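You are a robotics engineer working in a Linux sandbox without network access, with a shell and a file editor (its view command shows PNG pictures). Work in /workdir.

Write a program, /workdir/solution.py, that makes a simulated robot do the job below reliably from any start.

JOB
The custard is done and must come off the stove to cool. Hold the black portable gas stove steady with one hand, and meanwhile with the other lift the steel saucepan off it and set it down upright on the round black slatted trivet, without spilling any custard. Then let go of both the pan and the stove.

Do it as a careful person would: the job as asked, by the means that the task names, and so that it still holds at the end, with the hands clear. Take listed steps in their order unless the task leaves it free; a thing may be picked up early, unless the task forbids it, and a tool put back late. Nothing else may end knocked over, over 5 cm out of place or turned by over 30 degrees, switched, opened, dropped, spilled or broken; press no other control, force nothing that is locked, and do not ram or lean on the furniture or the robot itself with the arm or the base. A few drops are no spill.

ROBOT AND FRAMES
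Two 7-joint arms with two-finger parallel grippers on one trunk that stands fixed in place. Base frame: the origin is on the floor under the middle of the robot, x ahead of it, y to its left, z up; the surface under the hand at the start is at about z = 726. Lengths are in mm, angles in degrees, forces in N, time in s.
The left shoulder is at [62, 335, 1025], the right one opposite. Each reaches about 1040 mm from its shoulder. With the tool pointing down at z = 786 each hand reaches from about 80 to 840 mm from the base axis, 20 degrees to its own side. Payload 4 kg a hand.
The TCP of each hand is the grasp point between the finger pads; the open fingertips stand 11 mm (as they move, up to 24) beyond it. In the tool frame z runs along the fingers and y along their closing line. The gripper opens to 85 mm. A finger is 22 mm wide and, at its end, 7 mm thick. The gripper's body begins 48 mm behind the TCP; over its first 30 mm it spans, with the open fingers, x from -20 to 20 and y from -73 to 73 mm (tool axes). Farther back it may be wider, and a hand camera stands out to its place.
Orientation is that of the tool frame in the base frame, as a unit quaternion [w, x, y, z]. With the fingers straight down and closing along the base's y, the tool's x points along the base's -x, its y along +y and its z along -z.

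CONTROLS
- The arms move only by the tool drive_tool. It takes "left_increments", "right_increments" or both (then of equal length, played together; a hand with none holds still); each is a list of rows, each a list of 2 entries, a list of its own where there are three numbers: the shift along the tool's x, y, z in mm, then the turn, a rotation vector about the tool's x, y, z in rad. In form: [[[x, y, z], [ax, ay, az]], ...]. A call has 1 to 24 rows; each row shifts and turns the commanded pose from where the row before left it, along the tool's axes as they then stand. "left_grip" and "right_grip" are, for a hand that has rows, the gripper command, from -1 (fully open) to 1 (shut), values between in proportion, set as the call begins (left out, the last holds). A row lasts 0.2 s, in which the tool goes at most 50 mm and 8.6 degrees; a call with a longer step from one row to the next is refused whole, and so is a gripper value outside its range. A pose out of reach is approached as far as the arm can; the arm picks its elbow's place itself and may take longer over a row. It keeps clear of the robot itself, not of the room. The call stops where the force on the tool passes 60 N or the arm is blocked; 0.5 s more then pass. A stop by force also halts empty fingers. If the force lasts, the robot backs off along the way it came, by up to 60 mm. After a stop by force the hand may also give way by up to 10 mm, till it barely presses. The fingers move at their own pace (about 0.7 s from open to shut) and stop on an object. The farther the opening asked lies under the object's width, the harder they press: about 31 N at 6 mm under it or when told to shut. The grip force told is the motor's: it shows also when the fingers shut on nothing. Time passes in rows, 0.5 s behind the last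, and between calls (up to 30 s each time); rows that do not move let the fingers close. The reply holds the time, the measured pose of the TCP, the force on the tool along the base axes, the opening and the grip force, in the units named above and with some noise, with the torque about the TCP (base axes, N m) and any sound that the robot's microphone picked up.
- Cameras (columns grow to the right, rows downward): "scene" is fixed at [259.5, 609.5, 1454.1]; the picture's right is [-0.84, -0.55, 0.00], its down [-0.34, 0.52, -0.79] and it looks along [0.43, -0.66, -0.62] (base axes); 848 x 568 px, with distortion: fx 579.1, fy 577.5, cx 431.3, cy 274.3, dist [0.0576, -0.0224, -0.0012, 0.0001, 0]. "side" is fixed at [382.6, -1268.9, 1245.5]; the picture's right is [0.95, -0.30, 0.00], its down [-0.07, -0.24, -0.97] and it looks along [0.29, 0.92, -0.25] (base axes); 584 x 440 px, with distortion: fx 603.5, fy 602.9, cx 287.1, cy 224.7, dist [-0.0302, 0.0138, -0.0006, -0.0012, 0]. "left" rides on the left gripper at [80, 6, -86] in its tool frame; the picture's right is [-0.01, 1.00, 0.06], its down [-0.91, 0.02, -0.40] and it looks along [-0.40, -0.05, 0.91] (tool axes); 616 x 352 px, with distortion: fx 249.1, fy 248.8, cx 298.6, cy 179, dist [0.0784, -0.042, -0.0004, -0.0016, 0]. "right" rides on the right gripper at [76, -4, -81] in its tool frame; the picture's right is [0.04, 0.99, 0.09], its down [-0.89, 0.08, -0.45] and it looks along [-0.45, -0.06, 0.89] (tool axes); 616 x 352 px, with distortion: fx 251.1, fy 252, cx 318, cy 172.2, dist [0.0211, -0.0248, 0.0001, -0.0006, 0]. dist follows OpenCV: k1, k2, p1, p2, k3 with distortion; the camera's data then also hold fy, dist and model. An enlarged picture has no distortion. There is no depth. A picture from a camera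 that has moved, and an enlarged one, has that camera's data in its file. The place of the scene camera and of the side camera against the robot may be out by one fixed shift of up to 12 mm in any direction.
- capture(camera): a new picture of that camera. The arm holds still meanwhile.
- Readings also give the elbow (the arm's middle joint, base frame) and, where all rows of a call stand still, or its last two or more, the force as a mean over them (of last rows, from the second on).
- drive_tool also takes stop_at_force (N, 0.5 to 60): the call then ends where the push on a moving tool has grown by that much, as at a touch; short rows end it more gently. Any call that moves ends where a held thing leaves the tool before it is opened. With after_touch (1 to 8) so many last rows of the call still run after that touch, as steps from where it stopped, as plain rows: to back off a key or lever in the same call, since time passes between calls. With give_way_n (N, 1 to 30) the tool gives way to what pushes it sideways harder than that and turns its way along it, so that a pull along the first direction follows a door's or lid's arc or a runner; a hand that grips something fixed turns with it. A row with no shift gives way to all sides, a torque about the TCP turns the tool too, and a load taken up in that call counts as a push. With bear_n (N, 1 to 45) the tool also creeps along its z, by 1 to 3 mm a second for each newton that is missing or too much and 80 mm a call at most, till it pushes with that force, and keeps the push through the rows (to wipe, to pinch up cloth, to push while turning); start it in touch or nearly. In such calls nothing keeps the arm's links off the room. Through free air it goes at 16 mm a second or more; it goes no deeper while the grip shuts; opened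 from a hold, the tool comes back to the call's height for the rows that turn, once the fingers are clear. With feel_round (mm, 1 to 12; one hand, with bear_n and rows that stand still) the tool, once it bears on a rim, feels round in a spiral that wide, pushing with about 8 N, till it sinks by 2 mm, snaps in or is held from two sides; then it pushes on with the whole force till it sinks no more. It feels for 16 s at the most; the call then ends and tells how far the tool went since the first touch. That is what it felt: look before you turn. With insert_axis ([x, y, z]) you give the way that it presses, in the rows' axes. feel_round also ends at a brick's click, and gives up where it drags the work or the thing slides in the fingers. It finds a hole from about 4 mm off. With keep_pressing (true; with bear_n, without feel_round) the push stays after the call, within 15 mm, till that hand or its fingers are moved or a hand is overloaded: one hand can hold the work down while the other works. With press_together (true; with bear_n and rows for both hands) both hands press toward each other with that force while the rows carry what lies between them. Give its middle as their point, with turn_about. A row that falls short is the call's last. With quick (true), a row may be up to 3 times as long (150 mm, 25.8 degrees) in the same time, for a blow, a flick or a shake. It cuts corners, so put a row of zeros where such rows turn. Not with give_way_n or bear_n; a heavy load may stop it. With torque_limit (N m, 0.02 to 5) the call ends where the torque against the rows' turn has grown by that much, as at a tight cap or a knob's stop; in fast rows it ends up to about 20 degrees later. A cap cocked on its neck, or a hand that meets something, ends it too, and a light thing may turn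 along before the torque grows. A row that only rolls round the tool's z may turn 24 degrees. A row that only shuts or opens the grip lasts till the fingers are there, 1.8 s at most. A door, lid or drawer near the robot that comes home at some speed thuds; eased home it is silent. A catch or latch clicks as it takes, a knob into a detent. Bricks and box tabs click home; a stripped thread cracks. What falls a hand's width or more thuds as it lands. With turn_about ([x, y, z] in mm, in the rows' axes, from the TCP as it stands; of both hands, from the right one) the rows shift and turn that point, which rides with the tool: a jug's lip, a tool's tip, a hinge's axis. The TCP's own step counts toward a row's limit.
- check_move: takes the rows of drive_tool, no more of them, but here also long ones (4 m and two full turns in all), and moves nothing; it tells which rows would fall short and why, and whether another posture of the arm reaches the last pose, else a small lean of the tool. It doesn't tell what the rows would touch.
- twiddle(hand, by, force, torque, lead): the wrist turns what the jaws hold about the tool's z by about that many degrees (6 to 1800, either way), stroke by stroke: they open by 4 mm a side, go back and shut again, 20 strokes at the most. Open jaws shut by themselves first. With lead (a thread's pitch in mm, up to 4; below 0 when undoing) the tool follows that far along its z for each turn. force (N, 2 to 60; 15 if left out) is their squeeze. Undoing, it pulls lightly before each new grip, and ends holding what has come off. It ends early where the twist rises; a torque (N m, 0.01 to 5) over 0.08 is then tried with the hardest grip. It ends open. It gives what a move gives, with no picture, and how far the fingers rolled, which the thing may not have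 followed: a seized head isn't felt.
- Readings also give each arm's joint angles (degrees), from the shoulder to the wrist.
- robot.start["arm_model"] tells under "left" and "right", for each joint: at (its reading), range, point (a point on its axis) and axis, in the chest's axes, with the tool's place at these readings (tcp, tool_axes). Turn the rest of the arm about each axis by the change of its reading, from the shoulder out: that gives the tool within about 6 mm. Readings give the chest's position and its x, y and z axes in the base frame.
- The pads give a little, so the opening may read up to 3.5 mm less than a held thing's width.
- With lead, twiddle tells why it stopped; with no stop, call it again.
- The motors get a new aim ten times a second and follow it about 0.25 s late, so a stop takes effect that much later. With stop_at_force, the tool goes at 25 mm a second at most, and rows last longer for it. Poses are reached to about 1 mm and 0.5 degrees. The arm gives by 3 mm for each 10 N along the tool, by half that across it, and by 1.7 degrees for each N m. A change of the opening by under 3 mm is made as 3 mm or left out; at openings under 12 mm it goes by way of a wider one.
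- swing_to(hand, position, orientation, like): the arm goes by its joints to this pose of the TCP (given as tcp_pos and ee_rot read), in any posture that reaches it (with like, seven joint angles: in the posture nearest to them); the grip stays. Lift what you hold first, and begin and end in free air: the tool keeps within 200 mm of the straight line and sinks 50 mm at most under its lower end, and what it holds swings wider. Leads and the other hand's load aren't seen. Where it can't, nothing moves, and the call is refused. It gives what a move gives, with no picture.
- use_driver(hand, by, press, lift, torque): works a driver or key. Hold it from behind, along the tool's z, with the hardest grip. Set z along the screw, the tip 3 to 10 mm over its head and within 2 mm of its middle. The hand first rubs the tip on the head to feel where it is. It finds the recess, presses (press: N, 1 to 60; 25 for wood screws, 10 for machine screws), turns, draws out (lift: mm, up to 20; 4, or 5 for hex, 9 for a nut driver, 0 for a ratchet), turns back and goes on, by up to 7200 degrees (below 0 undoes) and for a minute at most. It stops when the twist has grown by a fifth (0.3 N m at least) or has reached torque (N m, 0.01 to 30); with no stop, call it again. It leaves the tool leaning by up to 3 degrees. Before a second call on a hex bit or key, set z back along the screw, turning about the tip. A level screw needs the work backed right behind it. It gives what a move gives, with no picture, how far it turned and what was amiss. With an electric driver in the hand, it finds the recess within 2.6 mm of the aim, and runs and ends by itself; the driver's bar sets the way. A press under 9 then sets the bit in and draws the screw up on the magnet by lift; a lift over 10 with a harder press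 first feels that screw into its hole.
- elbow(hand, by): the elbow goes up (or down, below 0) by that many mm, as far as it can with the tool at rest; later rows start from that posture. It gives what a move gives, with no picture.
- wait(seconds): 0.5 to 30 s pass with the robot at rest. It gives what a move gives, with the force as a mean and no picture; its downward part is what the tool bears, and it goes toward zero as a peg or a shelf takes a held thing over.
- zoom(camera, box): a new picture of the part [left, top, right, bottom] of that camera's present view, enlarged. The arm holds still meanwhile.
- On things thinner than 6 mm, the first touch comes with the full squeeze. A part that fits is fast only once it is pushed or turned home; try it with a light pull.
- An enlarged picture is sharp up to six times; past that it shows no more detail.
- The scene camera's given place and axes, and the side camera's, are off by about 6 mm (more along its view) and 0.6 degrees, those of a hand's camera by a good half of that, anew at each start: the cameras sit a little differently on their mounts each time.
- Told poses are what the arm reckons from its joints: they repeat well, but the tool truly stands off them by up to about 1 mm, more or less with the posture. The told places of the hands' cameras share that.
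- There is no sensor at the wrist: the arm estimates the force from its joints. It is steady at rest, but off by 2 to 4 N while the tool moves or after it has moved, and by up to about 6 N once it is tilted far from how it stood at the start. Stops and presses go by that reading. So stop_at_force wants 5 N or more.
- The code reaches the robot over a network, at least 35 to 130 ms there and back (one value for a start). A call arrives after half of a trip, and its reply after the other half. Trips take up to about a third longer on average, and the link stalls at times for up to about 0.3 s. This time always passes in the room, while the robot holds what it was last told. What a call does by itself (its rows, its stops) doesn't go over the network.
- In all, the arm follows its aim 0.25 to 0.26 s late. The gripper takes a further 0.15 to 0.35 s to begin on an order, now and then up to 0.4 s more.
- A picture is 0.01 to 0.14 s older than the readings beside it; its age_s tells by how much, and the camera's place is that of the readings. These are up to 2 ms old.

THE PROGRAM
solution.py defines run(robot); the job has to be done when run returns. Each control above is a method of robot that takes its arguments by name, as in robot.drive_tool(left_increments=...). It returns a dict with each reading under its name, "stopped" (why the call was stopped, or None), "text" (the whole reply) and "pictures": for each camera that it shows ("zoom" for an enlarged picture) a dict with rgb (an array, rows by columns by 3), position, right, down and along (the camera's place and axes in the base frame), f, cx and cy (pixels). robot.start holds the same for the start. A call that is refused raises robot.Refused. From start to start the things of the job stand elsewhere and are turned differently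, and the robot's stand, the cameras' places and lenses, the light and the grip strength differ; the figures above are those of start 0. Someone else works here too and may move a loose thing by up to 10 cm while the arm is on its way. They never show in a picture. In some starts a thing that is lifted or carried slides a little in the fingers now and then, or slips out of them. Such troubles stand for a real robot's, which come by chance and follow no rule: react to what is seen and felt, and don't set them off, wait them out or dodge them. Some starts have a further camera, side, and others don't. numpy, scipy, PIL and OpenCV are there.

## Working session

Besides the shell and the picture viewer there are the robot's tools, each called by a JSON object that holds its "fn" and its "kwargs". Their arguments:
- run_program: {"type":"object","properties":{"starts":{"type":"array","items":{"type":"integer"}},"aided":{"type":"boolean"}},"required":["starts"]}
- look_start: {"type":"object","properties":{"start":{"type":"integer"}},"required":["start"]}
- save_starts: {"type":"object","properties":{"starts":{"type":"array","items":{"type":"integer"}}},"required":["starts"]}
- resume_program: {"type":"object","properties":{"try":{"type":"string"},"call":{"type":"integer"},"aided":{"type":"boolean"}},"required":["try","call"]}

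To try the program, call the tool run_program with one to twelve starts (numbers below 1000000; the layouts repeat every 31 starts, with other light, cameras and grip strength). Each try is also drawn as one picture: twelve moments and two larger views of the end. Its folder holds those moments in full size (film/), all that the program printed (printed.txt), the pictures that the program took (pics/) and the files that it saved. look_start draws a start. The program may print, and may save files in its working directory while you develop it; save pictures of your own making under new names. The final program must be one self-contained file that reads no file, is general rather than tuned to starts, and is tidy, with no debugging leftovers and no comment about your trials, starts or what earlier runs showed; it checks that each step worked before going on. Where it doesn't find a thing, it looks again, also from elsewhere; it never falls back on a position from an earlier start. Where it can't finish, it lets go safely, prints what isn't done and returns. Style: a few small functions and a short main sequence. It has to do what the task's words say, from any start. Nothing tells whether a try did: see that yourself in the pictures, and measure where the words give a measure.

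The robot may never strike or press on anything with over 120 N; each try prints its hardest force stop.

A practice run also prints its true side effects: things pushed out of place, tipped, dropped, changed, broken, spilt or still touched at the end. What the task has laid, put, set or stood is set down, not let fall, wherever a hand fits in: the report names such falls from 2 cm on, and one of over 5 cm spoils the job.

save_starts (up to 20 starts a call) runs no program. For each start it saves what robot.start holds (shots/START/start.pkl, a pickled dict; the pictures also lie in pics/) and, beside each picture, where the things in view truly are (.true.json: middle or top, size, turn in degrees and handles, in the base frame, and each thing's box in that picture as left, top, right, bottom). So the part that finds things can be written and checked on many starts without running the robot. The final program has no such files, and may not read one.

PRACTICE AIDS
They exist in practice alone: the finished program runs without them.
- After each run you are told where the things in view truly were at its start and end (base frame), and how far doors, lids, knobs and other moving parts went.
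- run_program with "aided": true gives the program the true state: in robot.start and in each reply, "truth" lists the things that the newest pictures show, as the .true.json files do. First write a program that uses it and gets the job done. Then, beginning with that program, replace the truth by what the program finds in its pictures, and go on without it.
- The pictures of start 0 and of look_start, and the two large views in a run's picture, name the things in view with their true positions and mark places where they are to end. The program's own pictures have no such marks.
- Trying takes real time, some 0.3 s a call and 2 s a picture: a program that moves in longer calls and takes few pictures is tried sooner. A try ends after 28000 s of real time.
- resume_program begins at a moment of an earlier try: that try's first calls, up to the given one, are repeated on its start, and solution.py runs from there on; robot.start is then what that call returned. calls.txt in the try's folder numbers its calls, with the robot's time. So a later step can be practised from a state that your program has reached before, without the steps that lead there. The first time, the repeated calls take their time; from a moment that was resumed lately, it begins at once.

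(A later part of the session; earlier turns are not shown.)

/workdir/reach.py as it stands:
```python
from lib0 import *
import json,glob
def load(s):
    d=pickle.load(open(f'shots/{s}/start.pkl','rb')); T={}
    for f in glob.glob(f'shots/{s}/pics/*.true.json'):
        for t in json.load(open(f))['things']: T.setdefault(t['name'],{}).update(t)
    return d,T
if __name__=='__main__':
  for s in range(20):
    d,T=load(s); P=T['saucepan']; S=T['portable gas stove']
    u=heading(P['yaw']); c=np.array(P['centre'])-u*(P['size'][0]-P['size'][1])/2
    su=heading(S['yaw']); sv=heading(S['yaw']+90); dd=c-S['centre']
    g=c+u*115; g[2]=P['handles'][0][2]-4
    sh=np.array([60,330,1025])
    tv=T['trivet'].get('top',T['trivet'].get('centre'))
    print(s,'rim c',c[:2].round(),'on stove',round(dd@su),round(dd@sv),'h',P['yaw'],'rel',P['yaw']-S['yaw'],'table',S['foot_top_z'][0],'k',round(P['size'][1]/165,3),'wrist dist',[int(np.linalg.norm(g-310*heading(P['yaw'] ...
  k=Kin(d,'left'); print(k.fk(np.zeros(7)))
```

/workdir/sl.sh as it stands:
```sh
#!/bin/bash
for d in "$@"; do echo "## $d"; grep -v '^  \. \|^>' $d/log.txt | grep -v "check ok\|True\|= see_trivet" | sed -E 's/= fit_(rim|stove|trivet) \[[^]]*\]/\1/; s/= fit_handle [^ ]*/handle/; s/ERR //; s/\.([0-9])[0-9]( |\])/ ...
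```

```bash
cd /workdir && ./sl.sh runs/019_*
```

```text
## runs/019_start38
 rim 0.78; stove 0.91; rim 0.28;hold uv [39.4 -117.9 ] size 0.989 table 1.7 rim [0.4 -3.3 -0.3]; trivet 0.72; trivet 0.55; trivet 0.71; trivet 0.15;trivet [-1.2 8.0]; rim 0.69; handle 0.4;pan [-0.7 0.4 -0.0 -0.4] depth 0.4; plan_grip 141.4 0 None; rim 0.24; fit_slip [1. -3. -7.] 0.14;slip true [-2.9 4.8 -2.9] yaw -1.5 tilt 2; trivet 0.76; trivet 0.14; goal [396.7 388.0 796.1 167.7] 158.0 3; trivet 0.23; fit_slip [1. -2. -5.] 0.14;slip true [-3.6 3.6 0.2 ] yaw -1.8 tilt 2; rim 0.61;final [2.3 4.2] tilt 0;
  . drive l 84.0 [855.8   5.9 882.2] F [3.2, -0.7, 0.7] op 47.5 1.0 q [ 48  87  60  81  -7 -62 -17] RF 13.0 STOP row 3 (left hand): the held thing left the tool
```

{"fn": "run_program", "kwargs": {"starts": [35,41,42,43,46,47,48], "aided": true}}

```text
start 35: the program ran to its end; ended at 169 s after 80 calls; force stops 0; side effects: none; picture: runs/020_start35/film.png
truly, at the start (base frame, mm): portable gas stove middle [738.0, -197.0, 755.0], turned -82.0 degrees; saucepan middle [752.0, -95.0, 864.0], turned 81.0 degrees; trivet top [418.0, 401.0, 726.0], turned 96.0 degrees; lid middle [597.0, 179.0, 801.0], turned -149.0 degrees; apricot jam jar middle [597.0, 179.0, 757.0], turned -149.0 degrees; whisk middle [348.0, -570.0, 728.0], turned -96.0 degrees; trivet middle [418.0, 401.0, 717.0], turned 96.0 degrees; spoon rest middle [480.0, -610.0, 722.0], turned -73.0 degrees; cornflour bag middle [411.0, -850.0, 767.0], turned 81.0 degrees
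truly, at the end (base frame, mm): portable gas stove middle [738.0, -197.0, 755.0], turned -82.0 degrees; saucepan middle [442.0, 468.0, 777.0], turned 75.0 degrees; trivet top [418.0, 401.0, 726.0], turned 96.0 degrees; cartridge lever middle [602.0, -296.0, 771.0], slid to 0.1 (shut 0.0, open 22.0); gas knob middle [615.0, -346.0, 748.0], turned to 0.0 degrees (shut 0.0, open 160.0); pan support tray middle [740.0, -165.0, 794.0], turned -82.0 degrees; cartridge lid middle [764.0, -337.0, 784.0], turned to -0.0 degrees (shut 0.0, open 100.0); gas cartridge middle [758.0, -326.0, 755.0], turned 98.0 degrees; whisk middle [348.0, -570.0, 728.0], turned -96.0 degrees; trivet middle [418.0, 401.0, 717.0], turned 96.0 degrees; spoon rest middle [480.0, -610.0, 722.0], turned -73.0 degrees; lid middle [597.0, 179.0, 801.0], turned -149.0 degrees
truly, parts that move: cartridge lever slides from 0 (shut) to 22 (open) mm: 0 at the start, 0 to 0.1 on the way, 0.1 at the end; cartridge lid turns from 0 (shut) to 100 (open) degrees: -0 at the start, -0 to -0 on the way, -0 at the end; gas knob turns from 0 (shut) to 160 (open) degrees: 0 at the start, 0 to 0 on the way, 0 at the end
The pan stands on the trivet.

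start 41: the program ran to its end; ended at 155 s after 67 calls; force stops 0; side effects: none; picture: runs/020_start41/film.png
truly, at the start (base frame, mm): portable gas stove middle [798.0, -87.0, 782.0], turned -87.0 degrees; saucepan middle [821.0, 16.0, 895.0], turned 76.0 degrees; trivet top [619.0, 497.0, 752.0], turned 120.0 degrees; whisk middle [460.0, -524.0, 754.0], turned -89.0 degrees; spoon rest middle [642.0, -515.0, 749.0], turned -118.0 degrees
truly, at the end (base frame, mm): portable gas stove middle [799.0, -87.0, 782.0], turned -87.0 degrees; saucepan middle [608.0, 563.0, 805.0], turned 97.0 degrees; trivet top [619.0, 497.0, 752.0], turned 120.0 degrees; cartridge lever middle [650.0, -176.0, 798.0], slid to 0.1 (shut 0.0, open 23.0); gas knob middle [659.0, -229.0, 776.0], turned to 0.0 degrees (shut 0.0, open 160.0); pan support tray middle [803.0, -54.0, 823.0], turned -87.0 degrees; cartridge lid middle [813.0, -233.0, 812.0], turned to -0.0 degrees (shut 0.0, open 100.0); gas cartridge middle [807.0, -221.0, 782.0], turned 93.0 degrees; trivet middle [619.0, 497.0, 743.0], turned 120.0 degrees; bag of plain flour middle [739.0, 266.0, 829.0], turned -106.0 degrees; whisk middle [460.0, -524.0, 754.0], turned -89.0 degrees
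truly, parts that move: cartridge lever slides from 0 (shut) to 23 (open) mm: 0 at the start, 0 to 0.1 on the way, 0.1 at the end; gas knob turns from 0 (shut) to 160 (open) degrees: 0 at the start, 0 to 0 on the way, 0 at the end; cartridge lid turns from 0 (shut) to 100 (open) degrees: -0 at the start, -0 to -0 on the way, -0 at the end; kitchen scale tare button slides from 0 (shut) to 2 (open) mm: -0 at the start, -0 to -0 on the way, -0 at the end
The pan stands on the trivet.

start 42: the program ran to its end; ended at 161 s after 69 calls; force stops 0; side effects: none; picture: runs/020_start42/film.png
truly, at the start (base frame, mm): portable gas stove middle [760.0, -90.0, 785.0], turned -104.0 degrees; saucepan middle [813.0, 4.0, 899.0], turned 59.0 degrees; trivet top [411.0, 257.0, 754.0], turned 125.0 degrees; cartridge lever middle [590.0, -133.0, 801.0], slid to 0.0 (shut 0.0, open 23.0); gas knob middle [582.0, -187.0, 778.0], turned to 0.0 degrees (shut 0.0, open 160.0); trivet middle [411.0, 257.0, 745.0], turned 125.0 degrees; cartridge lid middle [731.0, -237.0, 815.0], turned to -0.0 degrees (shut 0.0, open 100.0); gas cartridge middle [729.0, -223.0, 785.0], turned 76.0 degrees; pan support tray middle [774.0, -59.0, 826.0], turned -104.0 degrees
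truly, at the end (base frame, mm): portable gas stove middle [761.0, -90.0, 785.0], turned -104.0 degrees; saucepan middle [464.0, 323.0, 808.0], turned 50.0 degrees; trivet top [411.0, 257.0, 754.0], turned 125.0 degrees; cartridge lever middle [590.0, -133.0, 801.0], slid to 0.1 (shut 0.0, open 23.0); gas knob middle [583.0, -186.0, 778.0], turned to 0.0 degrees (shut 0.0, open 160.0); cartridge lid middle [731.0, -236.0, 815.0], turned to -0.0 degrees (shut 0.0, open 100.0); pan support tray middle [775.0, -59.0, 826.0], turned -104.0 degrees; gas cartridge middle [730.0, -222.0, 785.0], turned 76.0 degrees; trivet middle [411.0, 257.0, 745.0], turned 125.0 degrees
truly, parts that move: cartridge lever slides from 0 (shut) to 23 (open) mm: 0 at the start, 0 to 0.1 on the way, 0.1 at the end; gas knob turns from 0 (shut) to 160 (open) degrees: 0 at the start, 0 to 0 on the way, 0 at the end; cartridge lid turns from 0 (shut) to 100 (open) degrees: -0 at the start, -0 to -0 on the way, -0 at the end; dial turns from 0 (shut) to 355 (open) degrees: 0 at the start, 0 to 0 on the way, 0 at the end
The pan stands on the trivet.

start 43: the program ran to its end; ended at 151 s after 67 calls; force stops 0; side effects: none; picture: runs/020_start43/film.png
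truly, at the start (base frame, mm): portable gas stove middle [845.0, -141.0, 768.0], turned -90.0 degrees; saucepan middle [874.0, -41.0, 879.0], turned 72.0 degrees; trivet top [455.0, 223.0, 738.0], turned 18.0 degrees; trivet middle [455.0, 223.0, 729.0], turned 18.0 degrees; cartridge lever middle [693.0, -221.0, 784.0], slid to 0.0 (shut 0.0, open 23.0)
truly, at the end (base frame, mm): portable gas stove middle [845.0, -141.0, 768.0], turned -90.0 degrees; saucepan middle [500.0, 271.0, 790.0], turned 50.0 degrees; trivet top [455.0, 223.0, 738.0], turned 18.0 degrees; cartridge lever middle [694.0, -220.0, 784.0], slid to 0.1 (shut 0.0, open 23.0); gas knob middle [699.0, -273.0, 761.0], turned to 0.0 degrees (shut 0.0, open 160.0); pan support tray middle [851.0, -109.0, 808.0], turned -90.0 degrees; cartridge lid middle [850.0, -286.0, 797.0], turned to -0.0 degrees (shut 0.0, open 100.0); gas cartridge middle [845.0, -273.0, 768.0], turned 90.0 degrees; trivet middle [455.0, 223.0, 729.0], turned 18.0 degrees; whisk middle [492.0, -530.0, 740.0], turned -90.0 degrees; spoon rest middle [674.0, -507.0, 734.0], turned -102.0 degrees
truly, parts that move: cartridge lever slides from 0 (shut) to 23 (open) mm: 0 at the start, 0 to 0.1 on the way, 0.1 at the end; gas knob turns from 0 (shut) to 160 (open) degrees: 0 at the start, 0 to 0 on the way, 0 at the end; cartridge lid turns from 0 (shut) to 100 (open) degrees: -0 at the start, -0 to -0 on the way, -0 at the end
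The pan stands on the trivet.

start 46: the program ran to its end; ended at 176 s after 83 calls; force stops 0; side effects: none; picture: runs/020_start46/film.png
truly, at the start (base frame, mm): portable gas stove middle [783.0, -147.0, 738.0], turned -104.0 degrees; saucepan middle [833.0, -58.0, 847.0], turned 59.0 degrees; trivet top [442.0, 142.0, 709.0], turned 20.0 degrees; cartridge lever middle [620.0, -187.0, 754.0], slid to 0.0 (shut 0.0, open 22.0); trivet middle [442.0, 142.0, 701.0], turned 20.0 degrees; gas knob middle [613.0, -238.0, 732.0], turned to 0.0 degrees (shut 0.0, open 160.0); lid middle [767.0, 171.0, 780.0], turned 111.0 degrees
truly, at the end (base frame, mm): portable gas stove middle [783.0, -147.0, 738.0], turned -104.0 degrees; saucepan middle [516.0, 141.0, 760.0], turned -1.0 degrees; trivet top [442.0, 142.0, 709.0], turned 20.0 degrees; cartridge lever middle [620.0, -187.0, 754.0], slid to 0.1 (shut 0.0, open 22.0); gas knob middle [613.0, -238.0, 732.0], turned to 0.0 degrees (shut 0.0, open 160.0); cartridge lid middle [754.0, -286.0, 767.0], turned to -0.0 degrees (shut 0.0, open 100.0); pan support tray middle [796.0, -118.0, 777.0], turned -104.0 degrees; gas cartridge middle [752.0, -272.0, 738.0], turned 76.0 degrees; trivet middle [442.0, 142.0, 701.0], turned 20.0 degrees; spoon rest middle [653.0, -444.0, 705.0], turned -34.0 degrees; whisk middle [464.0, -499.0, 711.0], turned -86.0 degrees; lid middle [611.0, -520.0, 780.0], turned 49.0 degrees; lid middle [767.0, 171.0, 780.0], turned 111.0 degrees; vanilla jar middle [611.0, -520.0, 739.0], turned 49.0 degrees; dried yeast jar middle [767.0, 171.0, 739.0], turned 111.0 degrees
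truly, parts that move: cartridge lever slides from 0 (shut) to 22 (open) mm: 0 at the start, 0 to 0.1 on the way, 0.1 at the end; gas knob turns from 0 (shut) to 160 (open) degrees: 0 at the start, 0 to 0 on the way, 0 at the end; cartridge lid turns from 0 (shut) to 100 (open) degrees: -0 at the start, -0 to -0 on the way, -0 at the end; dial turns from 0 (shut) to 355 (open) degrees: 0 at the start, 0 to 0 on the way, 0 at the end
The pan stands on the trivet.

start 47: the program ran to its end; ended at 154 s after 67 calls; force stops 0; side effects: none; picture: runs/020_start47/film.png
truly, at the start (base frame, mm): portable gas stove middle [791.0, -137.0, 790.0], turned -98.0 degrees; saucepan middle [834.0, -38.0, 904.0], turned 65.0 degrees; trivet top [529.0, 344.0, 759.0], turned 105.0 degrees; cartridge lever middle [626.0, -198.0, 806.0], slid to 0.0 (shut 0.0, open 23.0); gas knob middle [624.0, -252.0, 783.0], turned to 0.0 degrees (shut 0.0, open 160.0); trivet middle [529.0, 344.0, 750.0], turned 105.0 degrees; whisk middle [452.0, -496.0, 761.0], turned -86.0 degrees
truly, at the end (base frame, mm): portable gas stove middle [791.0, -136.0, 790.0], turned -98.0 degrees; saucepan middle [548.0, 420.0, 813.0], turned 72.0 degrees; trivet top [529.0, 344.0, 759.0], turned 105.0 degrees; cartridge lever middle [626.0, -198.0, 806.0], slid to 0.1 (shut 0.0, open 23.0); gas knob middle [625.0, -252.0, 783.0], turned to 0.0 degrees (shut 0.0, open 160.0); pan support tray middle [802.0, -104.0, 831.0], turned -98.0 degrees; cartridge lid middle [778.0, -285.0, 820.0], turned to -0.0 degrees (shut 0.0, open 100.0); gas cartridge middle [775.0, -272.0, 790.0], turned 82.0 degrees; whisk middle [452.0, -496.0, 761.0], turned -86.0 degrees; trivet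 middle [529.0, 344.0, 750.0], turned 105.0 degrees
truly, parts that move: cartridge lever slides from 0 (shut) to 23 (open) mm: 0 at the start, 0 to 0.1 on the way, 0.1 at the end; gas knob turns from 0 (shut) to 160 (open) degrees: 0 at the start, 0 to 0 on the way, 0 at the end; cartridge lid turns from 0 (shut) to 100 (open) degrees: -0 at the start, -0 to -0 on the way, -0 at the end
The pan stands on the trivet.

start 48: the program ran to its end; ended at 182 s after 81 calls; force stops 0; side effects: none; picture: runs/020_start48/film.png
truly, at the start (base frame, mm): portable gas stove middle [830.0, -148.0, 780.0], turned -75.0 degrees; saucepan middle [832.0, -41.0, 894.0], turned 87.0 degrees; trivet top [436.0, 171.0, 750.0], turned 170.0 degrees; trivet middle [436.0, 171.0, 741.0], turned 170.0 degrees; cartridge lever middle [701.0, -267.0, 797.0], slid to 0.0 (shut 0.0, open 23.0); lid middle [480.0, 518.0, 824.0], turned 32.0 degrees
truly, at the end (base frame, mm): portable gas stove middle [830.0, -148.0, 780.0], turned -75.0 degrees; saucepan middle [490.0, 215.0, 803.0], turned 40.0 degrees; trivet top [436.0, 171.0, 750.0], turned 170.0 degrees; cartridge lever middle [701.0, -267.0, 797.0], slid to 0.1 (shut 0.0, open 23.0); gas knob middle [720.0, -317.0, 774.0], turned to 0.0 degrees (shut 0.0, open 160.0); pan support tray middle [828.0, -114.0, 821.0], turned -76.0 degrees; cartridge lid middle [874.0, -290.0, 810.0], turned to -0.0 degrees (shut 0.0, open 100.0); gas cartridge middle [866.0, -279.0, 780.0], turned 105.0 degrees; whisk middle [478.0, -554.0, 752.0], turned -89.0 degrees; trivet middle [436.0, 171.0, 741.0], turned 170.0 degrees; spoon rest middle [651.0, -581.0, 746.0], turned -64.0 degrees
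truly, parts that move: cartridge lever slides from 0 (shut) to 23 (open) mm: 0 at the start, 0 to 0.1 on the way, 0.1 at the end; gas knob turns from 0 (shut) to 160 (open) degrees: 0 at the start, 0 to 0 on the way, 0 at the end; cartridge lid turns from 0 (shut) to 100 (open) degrees: -0 at the start, -0 to -0 on the way, -0 at the end
The pan stands on the trivet.
```

```bash
cd /workdir && ./sl.sh runs/020_* | grep -v "held thing"; grep -c "held thing" runs/020_*/log.txt
```

```text
## runs/020_start35
 rim 0.76; stove 0.83; rim 0.3; pan_still_there False; touch_stove False; rim 0.75; stove 0.83;hold uv [39.4 -120.2] size 1.005 table -0.7 rim [-1.4 -0.8 1.3]; trivet 0.79; trivet 0.99; trivet 1.0; trivet 0.46;trivet [1.4 -4.0]; rim 0.7; handle 0.4;pan [-0.4 -2.6 1.8 -0.7] depth 2.2; plan_grip 144.7 0 None; rim 0.17; fit_slip [-1. 9. 4.] 0.1;slip true [4.3 -3.0 1.1] yaw 1.8 tilt 3; trivet 1.0; trivet 0.44; goal [419.4 396.9 812.9 72.5] 61.99999999999999 2; trivet 0.17; trivet 1.0; trivet 0.44; fit_slip [1. -5. 4.] 0.12;slip true [3.4 -1.1 -19.6] yaw 1.4 tilt 3; rim 0.52;final [4.8 -4.4] tilt 0;
## runs/020_start41
 rim 0.77; stove 0.87; rim 0.31;hold uv [35.9 -114.6] size 1.028 table -2.6 rim [3.8 4.9 3.2]; trivet 0.67; trivet 0.88; trivet 0.61; trivet 0.98;trivet [-3.5 -4.3 ]; rim 0.74; handle 0.4;pan [0.5 1.5 1.6 -0.6] depth 2.1; plan_grip 149.5 0 None; rim 0.17; fit_slip [-3. -3. -0.] 0.12;slip true [-0.6 -1.1 -1.6] yaw 0.7 tilt 2; trivet 0.7; trivet 0.97; goal [615.4 492.7 841.7 94.3] 78.0 2; trivet 0.22; fit_slip [-5. -10. -3.] 0.12;slip true [-1.1 -4.4 -16.4] yaw 2.7 tilt 3; rim 0.65;final [-1.7 -9.4] tilt 0;
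## runs/020_start42
 rim 0.78; stove 0.81; rim 0.35;hold uv [40.1 -116.2] size 1.004 table -1.1 rim [-1.0 -0.5 0.4]; trivet 0.54; trivet 0.7; trivet 0.51; trivet 0.49;trivet [3.3 3.0]; rim 0.76; handle 0.4;pan [0.8 0.2 -0.2 -0.5] depth 2.2; plan_grip 149.4 0 None; rim 0.19; fit_slip [-0. -3. 1.] 0.1;slip true [0.9 0.9 2.2] yaw -0.4 tilt 2; trivet 0.48; trivet 0.52; goal [414.3 260.0 844.9 50.8] 62.0 2; trivet 0.18; trivet 0.23; trivet 0.52; fit_slip [3. -8. 4.] 0.12;slip true [2.3 0.4 2.3] yaw -0.8 tilt 2; rim 0.71;final [3.1 6.6] tilt 0;
## runs/020_start43
 rim 0.76; stove 0.87; rim 0.25;hold uv [35.2 -123.3] size 1.007 table -0.7 rim [-4.4 1. 2.2 ]; trivet 0.71; trivet 0.79; trivet 0.62; trivet 0.39;trivet [-2.7 -0.4]; rim 0.7; handle 0.4;pan [-4.4 0.6 1.8 -0.2] depth -3.8; plan_grip 146.0 0 None; rim 0.14; fit_slip [2. -7. 1.] 0.12;slip true [1.6 -9.0 -3.8] yaw 2.3 tilt 2; trivet 0.59; trivet 0.36; goal [452.2 222.5 827.1 46.6] 62.0 2; trivet 0.21; fit_slip [-11. -9. -8.] 0.12;slip true [-10.0 -8.9 -2.8] yaw 3.3 tilt 3; rim 0.5;final [-3.2 -9.4] tilt 0;
## runs/020_start46
 rim 0.77; stove 0.88; rim 0.28; pan_still_there False; touch_stove False; rim 0.76; stove 0.87;hold uv [33.5 -119.2] size 0.991 table -0.1 rim [-1.4 -3.9 -1.8]; trivet 0.56; trivet 0.68; trivet 0.99; trivet 0.37;trivet [0.7 0.5]; rim 0.7; handle 0.4;pan [0.2 -2.0 -1.1 -0.3] depth 2.1; plan_grip 141.8 0 None; rim 0.16; fit_slip [-3. -6. -1.] 0.12;slip true [1.7 -5.0 -3.8] yaw 3.6 tilt 1; trivet 0.98; trivet 0.36; check row 3, 4, 5, 6, 7, 8, 9, 10, 11, 12, 13, 14, 15, 16 (row 3: joint 6, 7 at its end (1 is at; check row 3, 4, 5, 6, 7, 8, 9, 10, 11, 12, 13, 14, 15, 16 (row 3: joint 6, 7 at its end (1 is at; check row 3, 4, 5, 6, 7, 8, 9, 10, 11, 12, 13, 14, 15, 16 (row 3: joint 6, 7 at its end (1 is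 at; check row 3, 4, 5, 6, 7, 8, 9, 10, 11, 12, 13, 14, 15, 16 (row 3: joint 6, 7 at its end (1 is at; check row 4, 5, 6, 7, 8, 9, 10, 11, 12, 13, 14, 15, 16 (row 4: joint 6, 7 at its end (1 is at th; check row 4, 5, 6, 7, 8, 9, 10, 11, 12, 13, 14, 15, 16 (row 4: joint 6, 7 at its end (1 is at th; goal [442.7 142.5 794.7 -4.1 ] 22.000000000000004 2; trivet 0.23; fit_slip [1. -12. 2.] 0.13;slip true [0.9 -6.9 -0.4] yaw 3.1 tilt 1; rim 0.59;final [1.0 0.2] tilt 0;
## runs/020_start47
 rim 0.76; stove 0.91; rim 0.21;hold uv [34.9 -114.9] size 0.992 table -0.2 rim [0.2 0.5 -0.5 ]; trivet 0.88; trivet 0.64; trivet 0.95; trivet 0.5;trivet [-1.2 5.7]; rim 0.71; handle 0.4;pan [0.1 1.9 0.3 -0.3] depth 0.3; plan_grip 150.1 0 None; rim 0.14; fit_slip [-2. -9. -1.] 0.09;slip true [-2.1 -3.1 -0.3] yaw 0.3 tilt 1; trivet 1.0; trivet 0.44; goal [527.7 349.7 850.1 72.4] 70.0 2; trivet 0.27; fit_slip [-2. -9. -1.] 0.09;slip true [-3.4 -2.6 0.1] yaw 0.6 tilt 1; rim 0.49;final [-4.9 2.2] tilt 0;
## runs/020_start48
 rim 0.76; stove 0.84; rim 0.21; pan_still_there False; touch_stove False; rim 0.75; stove 0.82;hold uv [40.2 -120.6] size 1.007 table -0.8 rim [-0.3 -3.4 0.5]; trivet 0.51; trivet 0.82; trivet 0.99; trivet 0.51;trivet [0.3 -0.0]; rim 0.73; handle 0.4;pan [-0.0 -0.8 -0.4 -0.2] depth 0.7; plan_grip 148.8 0 None; rim 0.25; fit_slip [-3. -3. -7.] 0.12;slip true [-2.3 -7.6 -2.5] yaw 3.3 tilt 2; trivet 0.96; trivet 0.46; goal [436.3 170.9 840.0 39.0] 62.0 2; trivet 0.09; trivet 0.97; trivet 0.48; fit_slip [-5. -5. -6.] 0.14;slip true [-6.8 -1.9 0.2] yaw 1.9 tilt 2; rim 0.61;final [-4.9 -5.4] tilt 0;
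runs/020_start35/log.txt:1
runs/020_start41/log.txt:1
runs/020_start42/log.txt:0
runs/020_start43/log.txt:0
runs/020_start46/log.txt:0
runs/020_start47/log.txt:1
runs/020_start48/log.txt:2
```

```bash
cd /workdir && for s in 35 41 46; do echo $s; grep -A40 -m1 '> bears_pan' runs/020_start$s/log.txt | grep '  \. ' | head -10 | cut -c5-118; done; grep -h -B1 'elbow l' runs/0{16,19,20}_start*/log.txt | grep -v '^--' | sed -E 's/.*(\[[^]]*\]) F.* q (\[[^]]*\]).*/\1 \2/' | paste - - | sed -E 's/\t\[[^]]*\]/ ->/'; grep -h -A1 -m1 "> pan_still" runs/020_start{35,46,48,41}/log.txt | grep fit;  grep -h -m1 "fit_rim" runs/020_start{35,46,48,41}/log.txt
```

```text
35
wait l 111.4 [762.4 -26.4 932.1] F [3.0, -0.6, -13.3] op 46.0 13.2 q [ 77  88  74  94 -30 -28 -18] RF 13.2  
drive l 116.1 [ 762.5  -20.  1089.6] F [3.9, -0.1, -13.4] op 46.0 13.2 q [ 76  66  75  95 -13 -24 -13] RF 13.1  
drive l 120.5 [ 707.7  112.1 1085.2] F [2.1, 0.0, -9.1] op 46.5 13.5 q [ 51  55  69 119  22 -86 -19] RF 12.9  
elbow l 122.8 [ 707.8  111.1 1084.8] F [3.1, 0.0, -9.8] op 46.5 13.8 q [ 26  37  24 118  26 -71  13] RF 13.7  
drive l 129.2 [ 591.9  425.  1074.1] F [3.9, 0.5, -10.5] op 46.5 14.2 q [ -14   38   39  128   63 -103   11] RF 12
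drive l 134.6 [ 362.   572.8 1068.7] F [5.0, -0.6, -10.7] op 46.5 14.5 q [ -77   35   16  128  105 -104   23] RF 1
drive l 137.9 [361.5 567.3 932.3] F [3.1, -0.2, -10.2] op 46.5 14.4 q [ -79   59   13  127  104 -100   45] RF 12.8
wait l 139.0 [361.5 567.3 932.6] F [3.1, -0.2, -10.2] op 46.5 13.9 q [ -79   59   13  127  104 -100   45] RF 12.9 
wait l 140.6 [361.4 567.3 932.5] F [3.2, -0.2, -10.2] op 46.5 14.4 q [ -79   59   13  127  104 -100   45] RF 12.9 
drive l 143.5 [466.7 534.5 933.4] F [2.0, 0.3, -10.7] op 46.5 14.4 q [-65  58   6 129  86 -95  45] RF 13.0  
41
wait l 96.6 [816.1  94.4 961.8] F [-2.4, 0.2, -11.7] op 46.9 20.6 q [ 64  81  70  97 -19 -38 -19] RF 11.9  
drive l 100.9 [ 817.8  100.  1118.9] F [0.6, -1.2, -13.3] op 46.9 21.3 q [ 64  60  73  95  -1 -30 -18] RF 11.9  
drive l 106.1 [ 738.5  220.3 1119. ] F [-0.3, 1.1, -11.9] op 46.9 22.4 q [ 41  48  67 117  28 -79 -17] RF 11.8  
elbow l 109.1 [ 738.6  220.5 1117.8] F [0.1, -0.4, -13.3] op 46.9 21.8 q [ 14  32  21 116  30 -64  12] RF 11.8  
drive l 114.4 [ 658.7  468.1 1111. ] F [-1.7, -0.1, -14.0] op 46.9 20.8 q [-13  30  26 124  45 -78   9] RF 11.8  
drive l 119.8 [ 501.1  641.5 1104.4] F [-0.8, -0.4, -12.6] op 46.9 21.4 q [-38  30  37 130  62 -94   8] RF 11.8  
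drive l 123.6 [500.3 636.1 965.2] F [0.8, 1.0, -10.6] op 46.9 21.7 q [ -54   52   16  132   59 -101   34] RF 11.6 
wait l 124.7 [500.1 636.2 965.3] F [0.7, 1.1, -10.9] op 46.9 21.3 q [ -54   52   16  132   59 -101   34] RF 11.6  
wait l 126.3 [500.1 636.2 965.2] F [0.7, 1.2, -10.7] op 46.9 21.2 q [ -54   52   16  132   59 -101   34] RF 11.6  
drive l 129.3 [606.4 644.3 963.9] F [0.0, -0.6, -12.1] op 46.9 20.7 q [-44  52  10 120  46 -88  26] RF 11.6  
46
wait l 114.7 [756.   21.3 907.9] F [1.4, -3.8, -14.2] op 48.5 21.7 q [  76   86   65   82 -108  -25   63] RF 12.9 
drive l 119.5 [ 756.5   20.7 1068. ] F [0.5, -4.7, -15.2] op 48.5 21.2 q [  76   67   67   84 -106  -23   80] RF 1
drive l 124.4 [ 723.   155.7 1068.3] F [-1.9, -4.8, -16.3] op 48.0 18.8 q [  51   94  106  119 -176   95  114] RF 
elbow l 127.6 [ 723.   155.9 1068. ] F [-0.8, -4.0, -18.1] op 48.0 18.8 q [  42   49   56  119 -157   81  174] RF 
drive l 132.3 [ 688.2  222.1 1068. ] F [-2.7, -1.8, -17.2] op 48.0 19.0 q [  12   56   53   96 -123  115  169] RF 
drive l 136.2 [ 591.3  235.8 1069.5] F [-2.9, -1.9, -17.4] op 48.0 18.3 q [-15  55  13  73 -80 116 173] RF 12.6  
drive l 140.3 [591.9 236.5 933.5] F [-3.2, -0.6, -18.1] op 48.0 18.8 q [-34  72 -26  71 -52  91 175] RF 12.6  
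wait l 141.3 [591.9 236.5 933.7] F [-3.3, -0.5, -18.1] op 48.0 18.3 q [-34  72 -26  71 -52  91 175] RF 12.5  
wait l 142.7 [591.9 236.5 933.6] F [-3.3, -0.6, -18.2] op 48.0 18.8 q [-34  72 -26  71 -52  91 175] RF 12.5  
drive l 145.5 [584.  132.7 933.1] F [-4.0, -1.6, -16.8] op 48.0 18.6 q [-32  74 -39  80 -49  73 175] RF 12.7  
[ 712.9  104.9 1091.8] [ 39  42  46 116  29 -76   0] -> [ 25  36  25 116  30 -69  13]
[ 721.9  145.6 1125. ] [ 47  45  64 116  30 -76 -14] -> [ 18  31  18 115  29 -61  14]
[ 705.9   78.5 1119.1] [ 39  36  42 114  32 -69   1] -> [ 38  36  41 114  32 -69   1]
[ 728.2  173.6 1067.1] [ 40  49  56 119  24 -80  -4] -> [ 18  38  20 118  25 -70  20]
[ 721.2  144.4 1081. ] [ 44  48  57 118  25 -80  -5] -> [ 22  37  22 118  26 -69  18]
[ 719.2  109.5 1116.6] [ 39  39  48 114  32 -72   0] -> [ 23  33  22 114  32 -64  14]
[ 722.9  157.  1067.8] [ 42  49  55 119  22 -81  -5] -> [ 20  39  21 118  24 -71  18]
[ 707.7  112.1 1085.2] [ 51  55  69 119  22 -86 -19] -> [ 26  37  24 118  26 -71  13]
[ 738.5  220.3 1119. ] [ 41  48  67 117  28 -79 -17] -> [ 14  32  21 116  30 -64  12]
[ 732.4  195.5 1124.4] [ 44  46  67 117  29 -77 -15] -> [ 22  33  29 116  28 -64  11]
[ 731.   185.6 1099.3] [ 37  42  50 118  26 -75   1] -> [ 15  34  18 117  26 -65  20]
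[ 723.   155.7 1068.3] [  51   94  106  119 -176   95  114] -> [  42   49   56  119 -157   81  174]
[ 729.7  177.4 1130.6] [ 40  39  56 116  30 -72  -6] -> [ 23  31  28 116  30 -63  10]
[ 729.5  178.8 1118.3] [ 43  44  61 117  29 -76 -10] -> [ 19  32  22 116  29 -63  14]
 = fit_rim [ 764. -141.  880.   83.] 0.3
 = fit_rim [829. -93. 848.  83.] 0.28
 = fit_rim [ 793. -128.  945.   83.] 0.21
 = fit_rim [801. -74. 944.  83.] 0.31
 = fit_rim [ 740. -168.  897.   83.] 0.76
 = fit_rim [ 796. -122.  869.   83.] 0.77
 = fit_rim [ 826. -123.  943.   83.] 0.76
 = fit_rim [804. -55. 949.  83.] 0.77
```

```bash
cd /workdir && sed -n '/class Kin/,$p' lib0.py | head -45; sed -n 1,25p sim2.py; grep -B12 -m1 '> bears_pan' runs/020_start46/log.txt | grep '  \. ' | cut -c5-125 | tail -7
```

```text
class Kin:
    def __init__(s,start,hand):
        m=start['arm_model'][hand]; C=np.array(start['chest axes']).T; o=np.array(start['chest position'])
        s.q0=np.array(m['at']); s.lim=np.array(m['range']); s.pts=np.array(m['point'])@C.T+o
        s.ax=np.array(m['axis'])@C.T; s.ax/=np.linalg.norm(s.ax,axis=1)[:,None]; s.tcp=C@np.array(m['tcp'])+o; s.R=C@np.array(m['tool_axes']).T
    def fk(s,q):
        Rs=Rot.from_rotvec(s.ax*np.radians(np.asarray(q)-s.q0)[:,None]).as_matrix()
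        R=np.eye(3); t=np.zeros(3); P=[];A=[]
        for i in range(7):
            P.append(R@s.pts[i]+t); A.append(R@s.ax[i])
            t=t+R@(s.pts[i]-Rs[i]@s.pts[i]); R=R@Rs[i]
        return R@s.tcp+t,R@s.R,np.array(P),np.array(A)
    def ik(s,p,R,q,n=60,m=3):
        q=np.array(q,float)
        for _ in range(n):
            tp,tR,P,A=s.fk(q)
            e=np.r_[p-tp,300*Rot.from_matrix(R@tR.T).as_rotvec()]
            if np.linalg.norm(e)<0.3: break
            J=np.vstack([np.cross(A,tp-P).T,300*A.T])
            d=np.degrees(J.T@np.linalg.solve(J@J.T+400*np.eye(6),e))
            q=np.clip(q+d*min(1,20/np.abs(d).max()),s.lim[:,0]+m,s.lim[:,1]-m)
        return q,np.linalg.norm(e)
class Bot:
    def __init__(s,robot): s.r=robot; s.o=robot.start; s.aim={h:s.pose(h) for h in ('left','right')}
    def pose(s,h):
        w,x,y,z=s.o[h+'_ee_rot']; return np.array(s.o[h+'_tcp_pos']),Rot.from_quat([x,y,z,w]).as_matrix()
    def rows(s,h,p,R=None,v=40,w=7):
        p0,R0=s.aim[h]; R=R0 if R is None else R; s.aim[h]=(np.array(p,float),R)
        rv=Rot.from_matrix(R0.T@R).as_rotvec(); d=np.asarray(p)-p0
        n=int(max(1,np.ceil(np.linalg.norm(d)/v),np.ceil(np.degrees(np.linalg.norm(rv))/w)))
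        return [[((R0@Rot.from_rotvec(rv*i/n).as_matrix()).T@d/n).tolist(),(rv/n).tolist()] for i in range(n)]
    def move(s,h,p,R=None,v=40,w=7,grip=None,**k):
        rows=s.rows(h,p,R,v,w)
        if grip is not None: k[h+'_grip']=grip
        for i in range(0,len(rows),24):
            s.o=s.r.drive_tool(**{h+'_increments':rows[i:i+24]},**k)
            if s.o['stopped']: s.aim[h]=s.pose(h); break
        s.log(h,'move to %s'%np.round(p))
    def grip(s,h,g,n=1,**k):
        s.o=s.r.drive_tool(**{h+'_increments':[[[0,0,0],[0,0,0]]]*n,h+'_grip':g},**k); s.log(h,'grip %s'%g)
    def swing(s,h,p,R,like=None):
        x,y,z,w=Rot.from_matrix(R).as_quat()
        k={} if like is None else {'like':[float(a) for a in like]}
        s.o=s.r.swing_to(hand=h,position=[float(a) for a in p],orientation=[w,x,y,z],**k); s.aim[h]=(np.array(p,float),R); s.log(h,'swing')
    def log(s,h,t):
from reach import *
import sys
exec(open('src/a_base.py').read()); exec(open('e3.py').read())
d,T=load(18); K=Kin(d,'left'); sh=SHOULDER['left']; r=172
def ik(p,R,q):
    q=q.copy()
    for _ in range(30):
        tp,tR,Pp,A=K.fk(q); e=np.r_[p-tp,300*Rot.from_matrix(R@tR.T).as_rotvec()]
        if np.linalg.norm(e)<0.5: break
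        J=np.vstack([np.cross(A,tp-Pp).T,300*A.T])
        q+=np.degrees((J.T@np.linalg.solve(J@J.T+400*np.eye(6),e)))
    return q,np.linalg.norm(e)
def go(q,a,b,n=15,back=(0,0),roll=(58,58)):
    m=99;t=0;j=0
    for s in np.linspace(0,1,n):
        x=a+s*(b-a); ps=fork_pose(x,r,roll[0]+s*(roll[1]-roll[0]),back[0]+s*(back[1]-back[0])); q,e=ik(*ps,q)
        mm=np.minimum(q-K.lim[:,0],K.lim[:,1]-q)
        if e>1: mm[3]=-e
        if mm.min()<m: m=mm.min(); j=mm.argmin()+1
        t=max(t,t2(K.fk(q)[2][3],ps[0]-HAND*ps[1][:,2],ps[0],x[:3]))
    return q,m,j,t
def raise_elbow(q,ps):
    for _ in range(80):
        tp,tR,Pp,A=K.fk(q); J=np.vstack([np.cross(A,tp-Pp).T,300*A.T]); n=np.linalg.svd(J)[2][-1]
        g=np.cross(A[:3],Pp[3]-Pp[:3])[:,2]@n[:3]
wait l 98.2 [825.6  24.4 882.1] F [-1.0, -2.7, -3.2] op 72.5 0.1 q [ 50  89  64  88  -7 -70 -10] RF 12.5  
drive l 101.0 [872.6  -4.1 880.6] F [-2.6, -4.4, -5.5] op 72.5 0.1 q [ 47  90  65  75  -7 -60 -10] RF 12.4  
drive l 102.3 [872.9  -4.5 881.5] F [-1.3, -3.5, -4.8] op 72.5 0.1 q [ 45  87  60  75  -4 -61 -18] RF 12.7  
drive l 104.0 [872.8  -4.1 881.3] F [-1.8, -2.3, -4.4] op 44.4 7.2 q [ 45  87  60  75  -5 -61 -17] RF 12.5  
wait l 105.1 [872.9  -4.2 881.3] F [-1.5, -2.3, -4.3] op 44.4 7.5 q [ 45  87  60  75  -5 -61 -17] RF 12.5  
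drive l 110.1 [757.1  21.9 882.2] F [3.0, -3.8, -3.1] op 44.9 9.7 q [  75   89   64   80 -110  -27   64] RF 12.5  
drive l 113.6 [756.   21.5 907.8] F [1.6, -3.5, -14.9] op 48.5 22.2 q [  76   86   65   82 -108  -25   64] RF 12.9  
```

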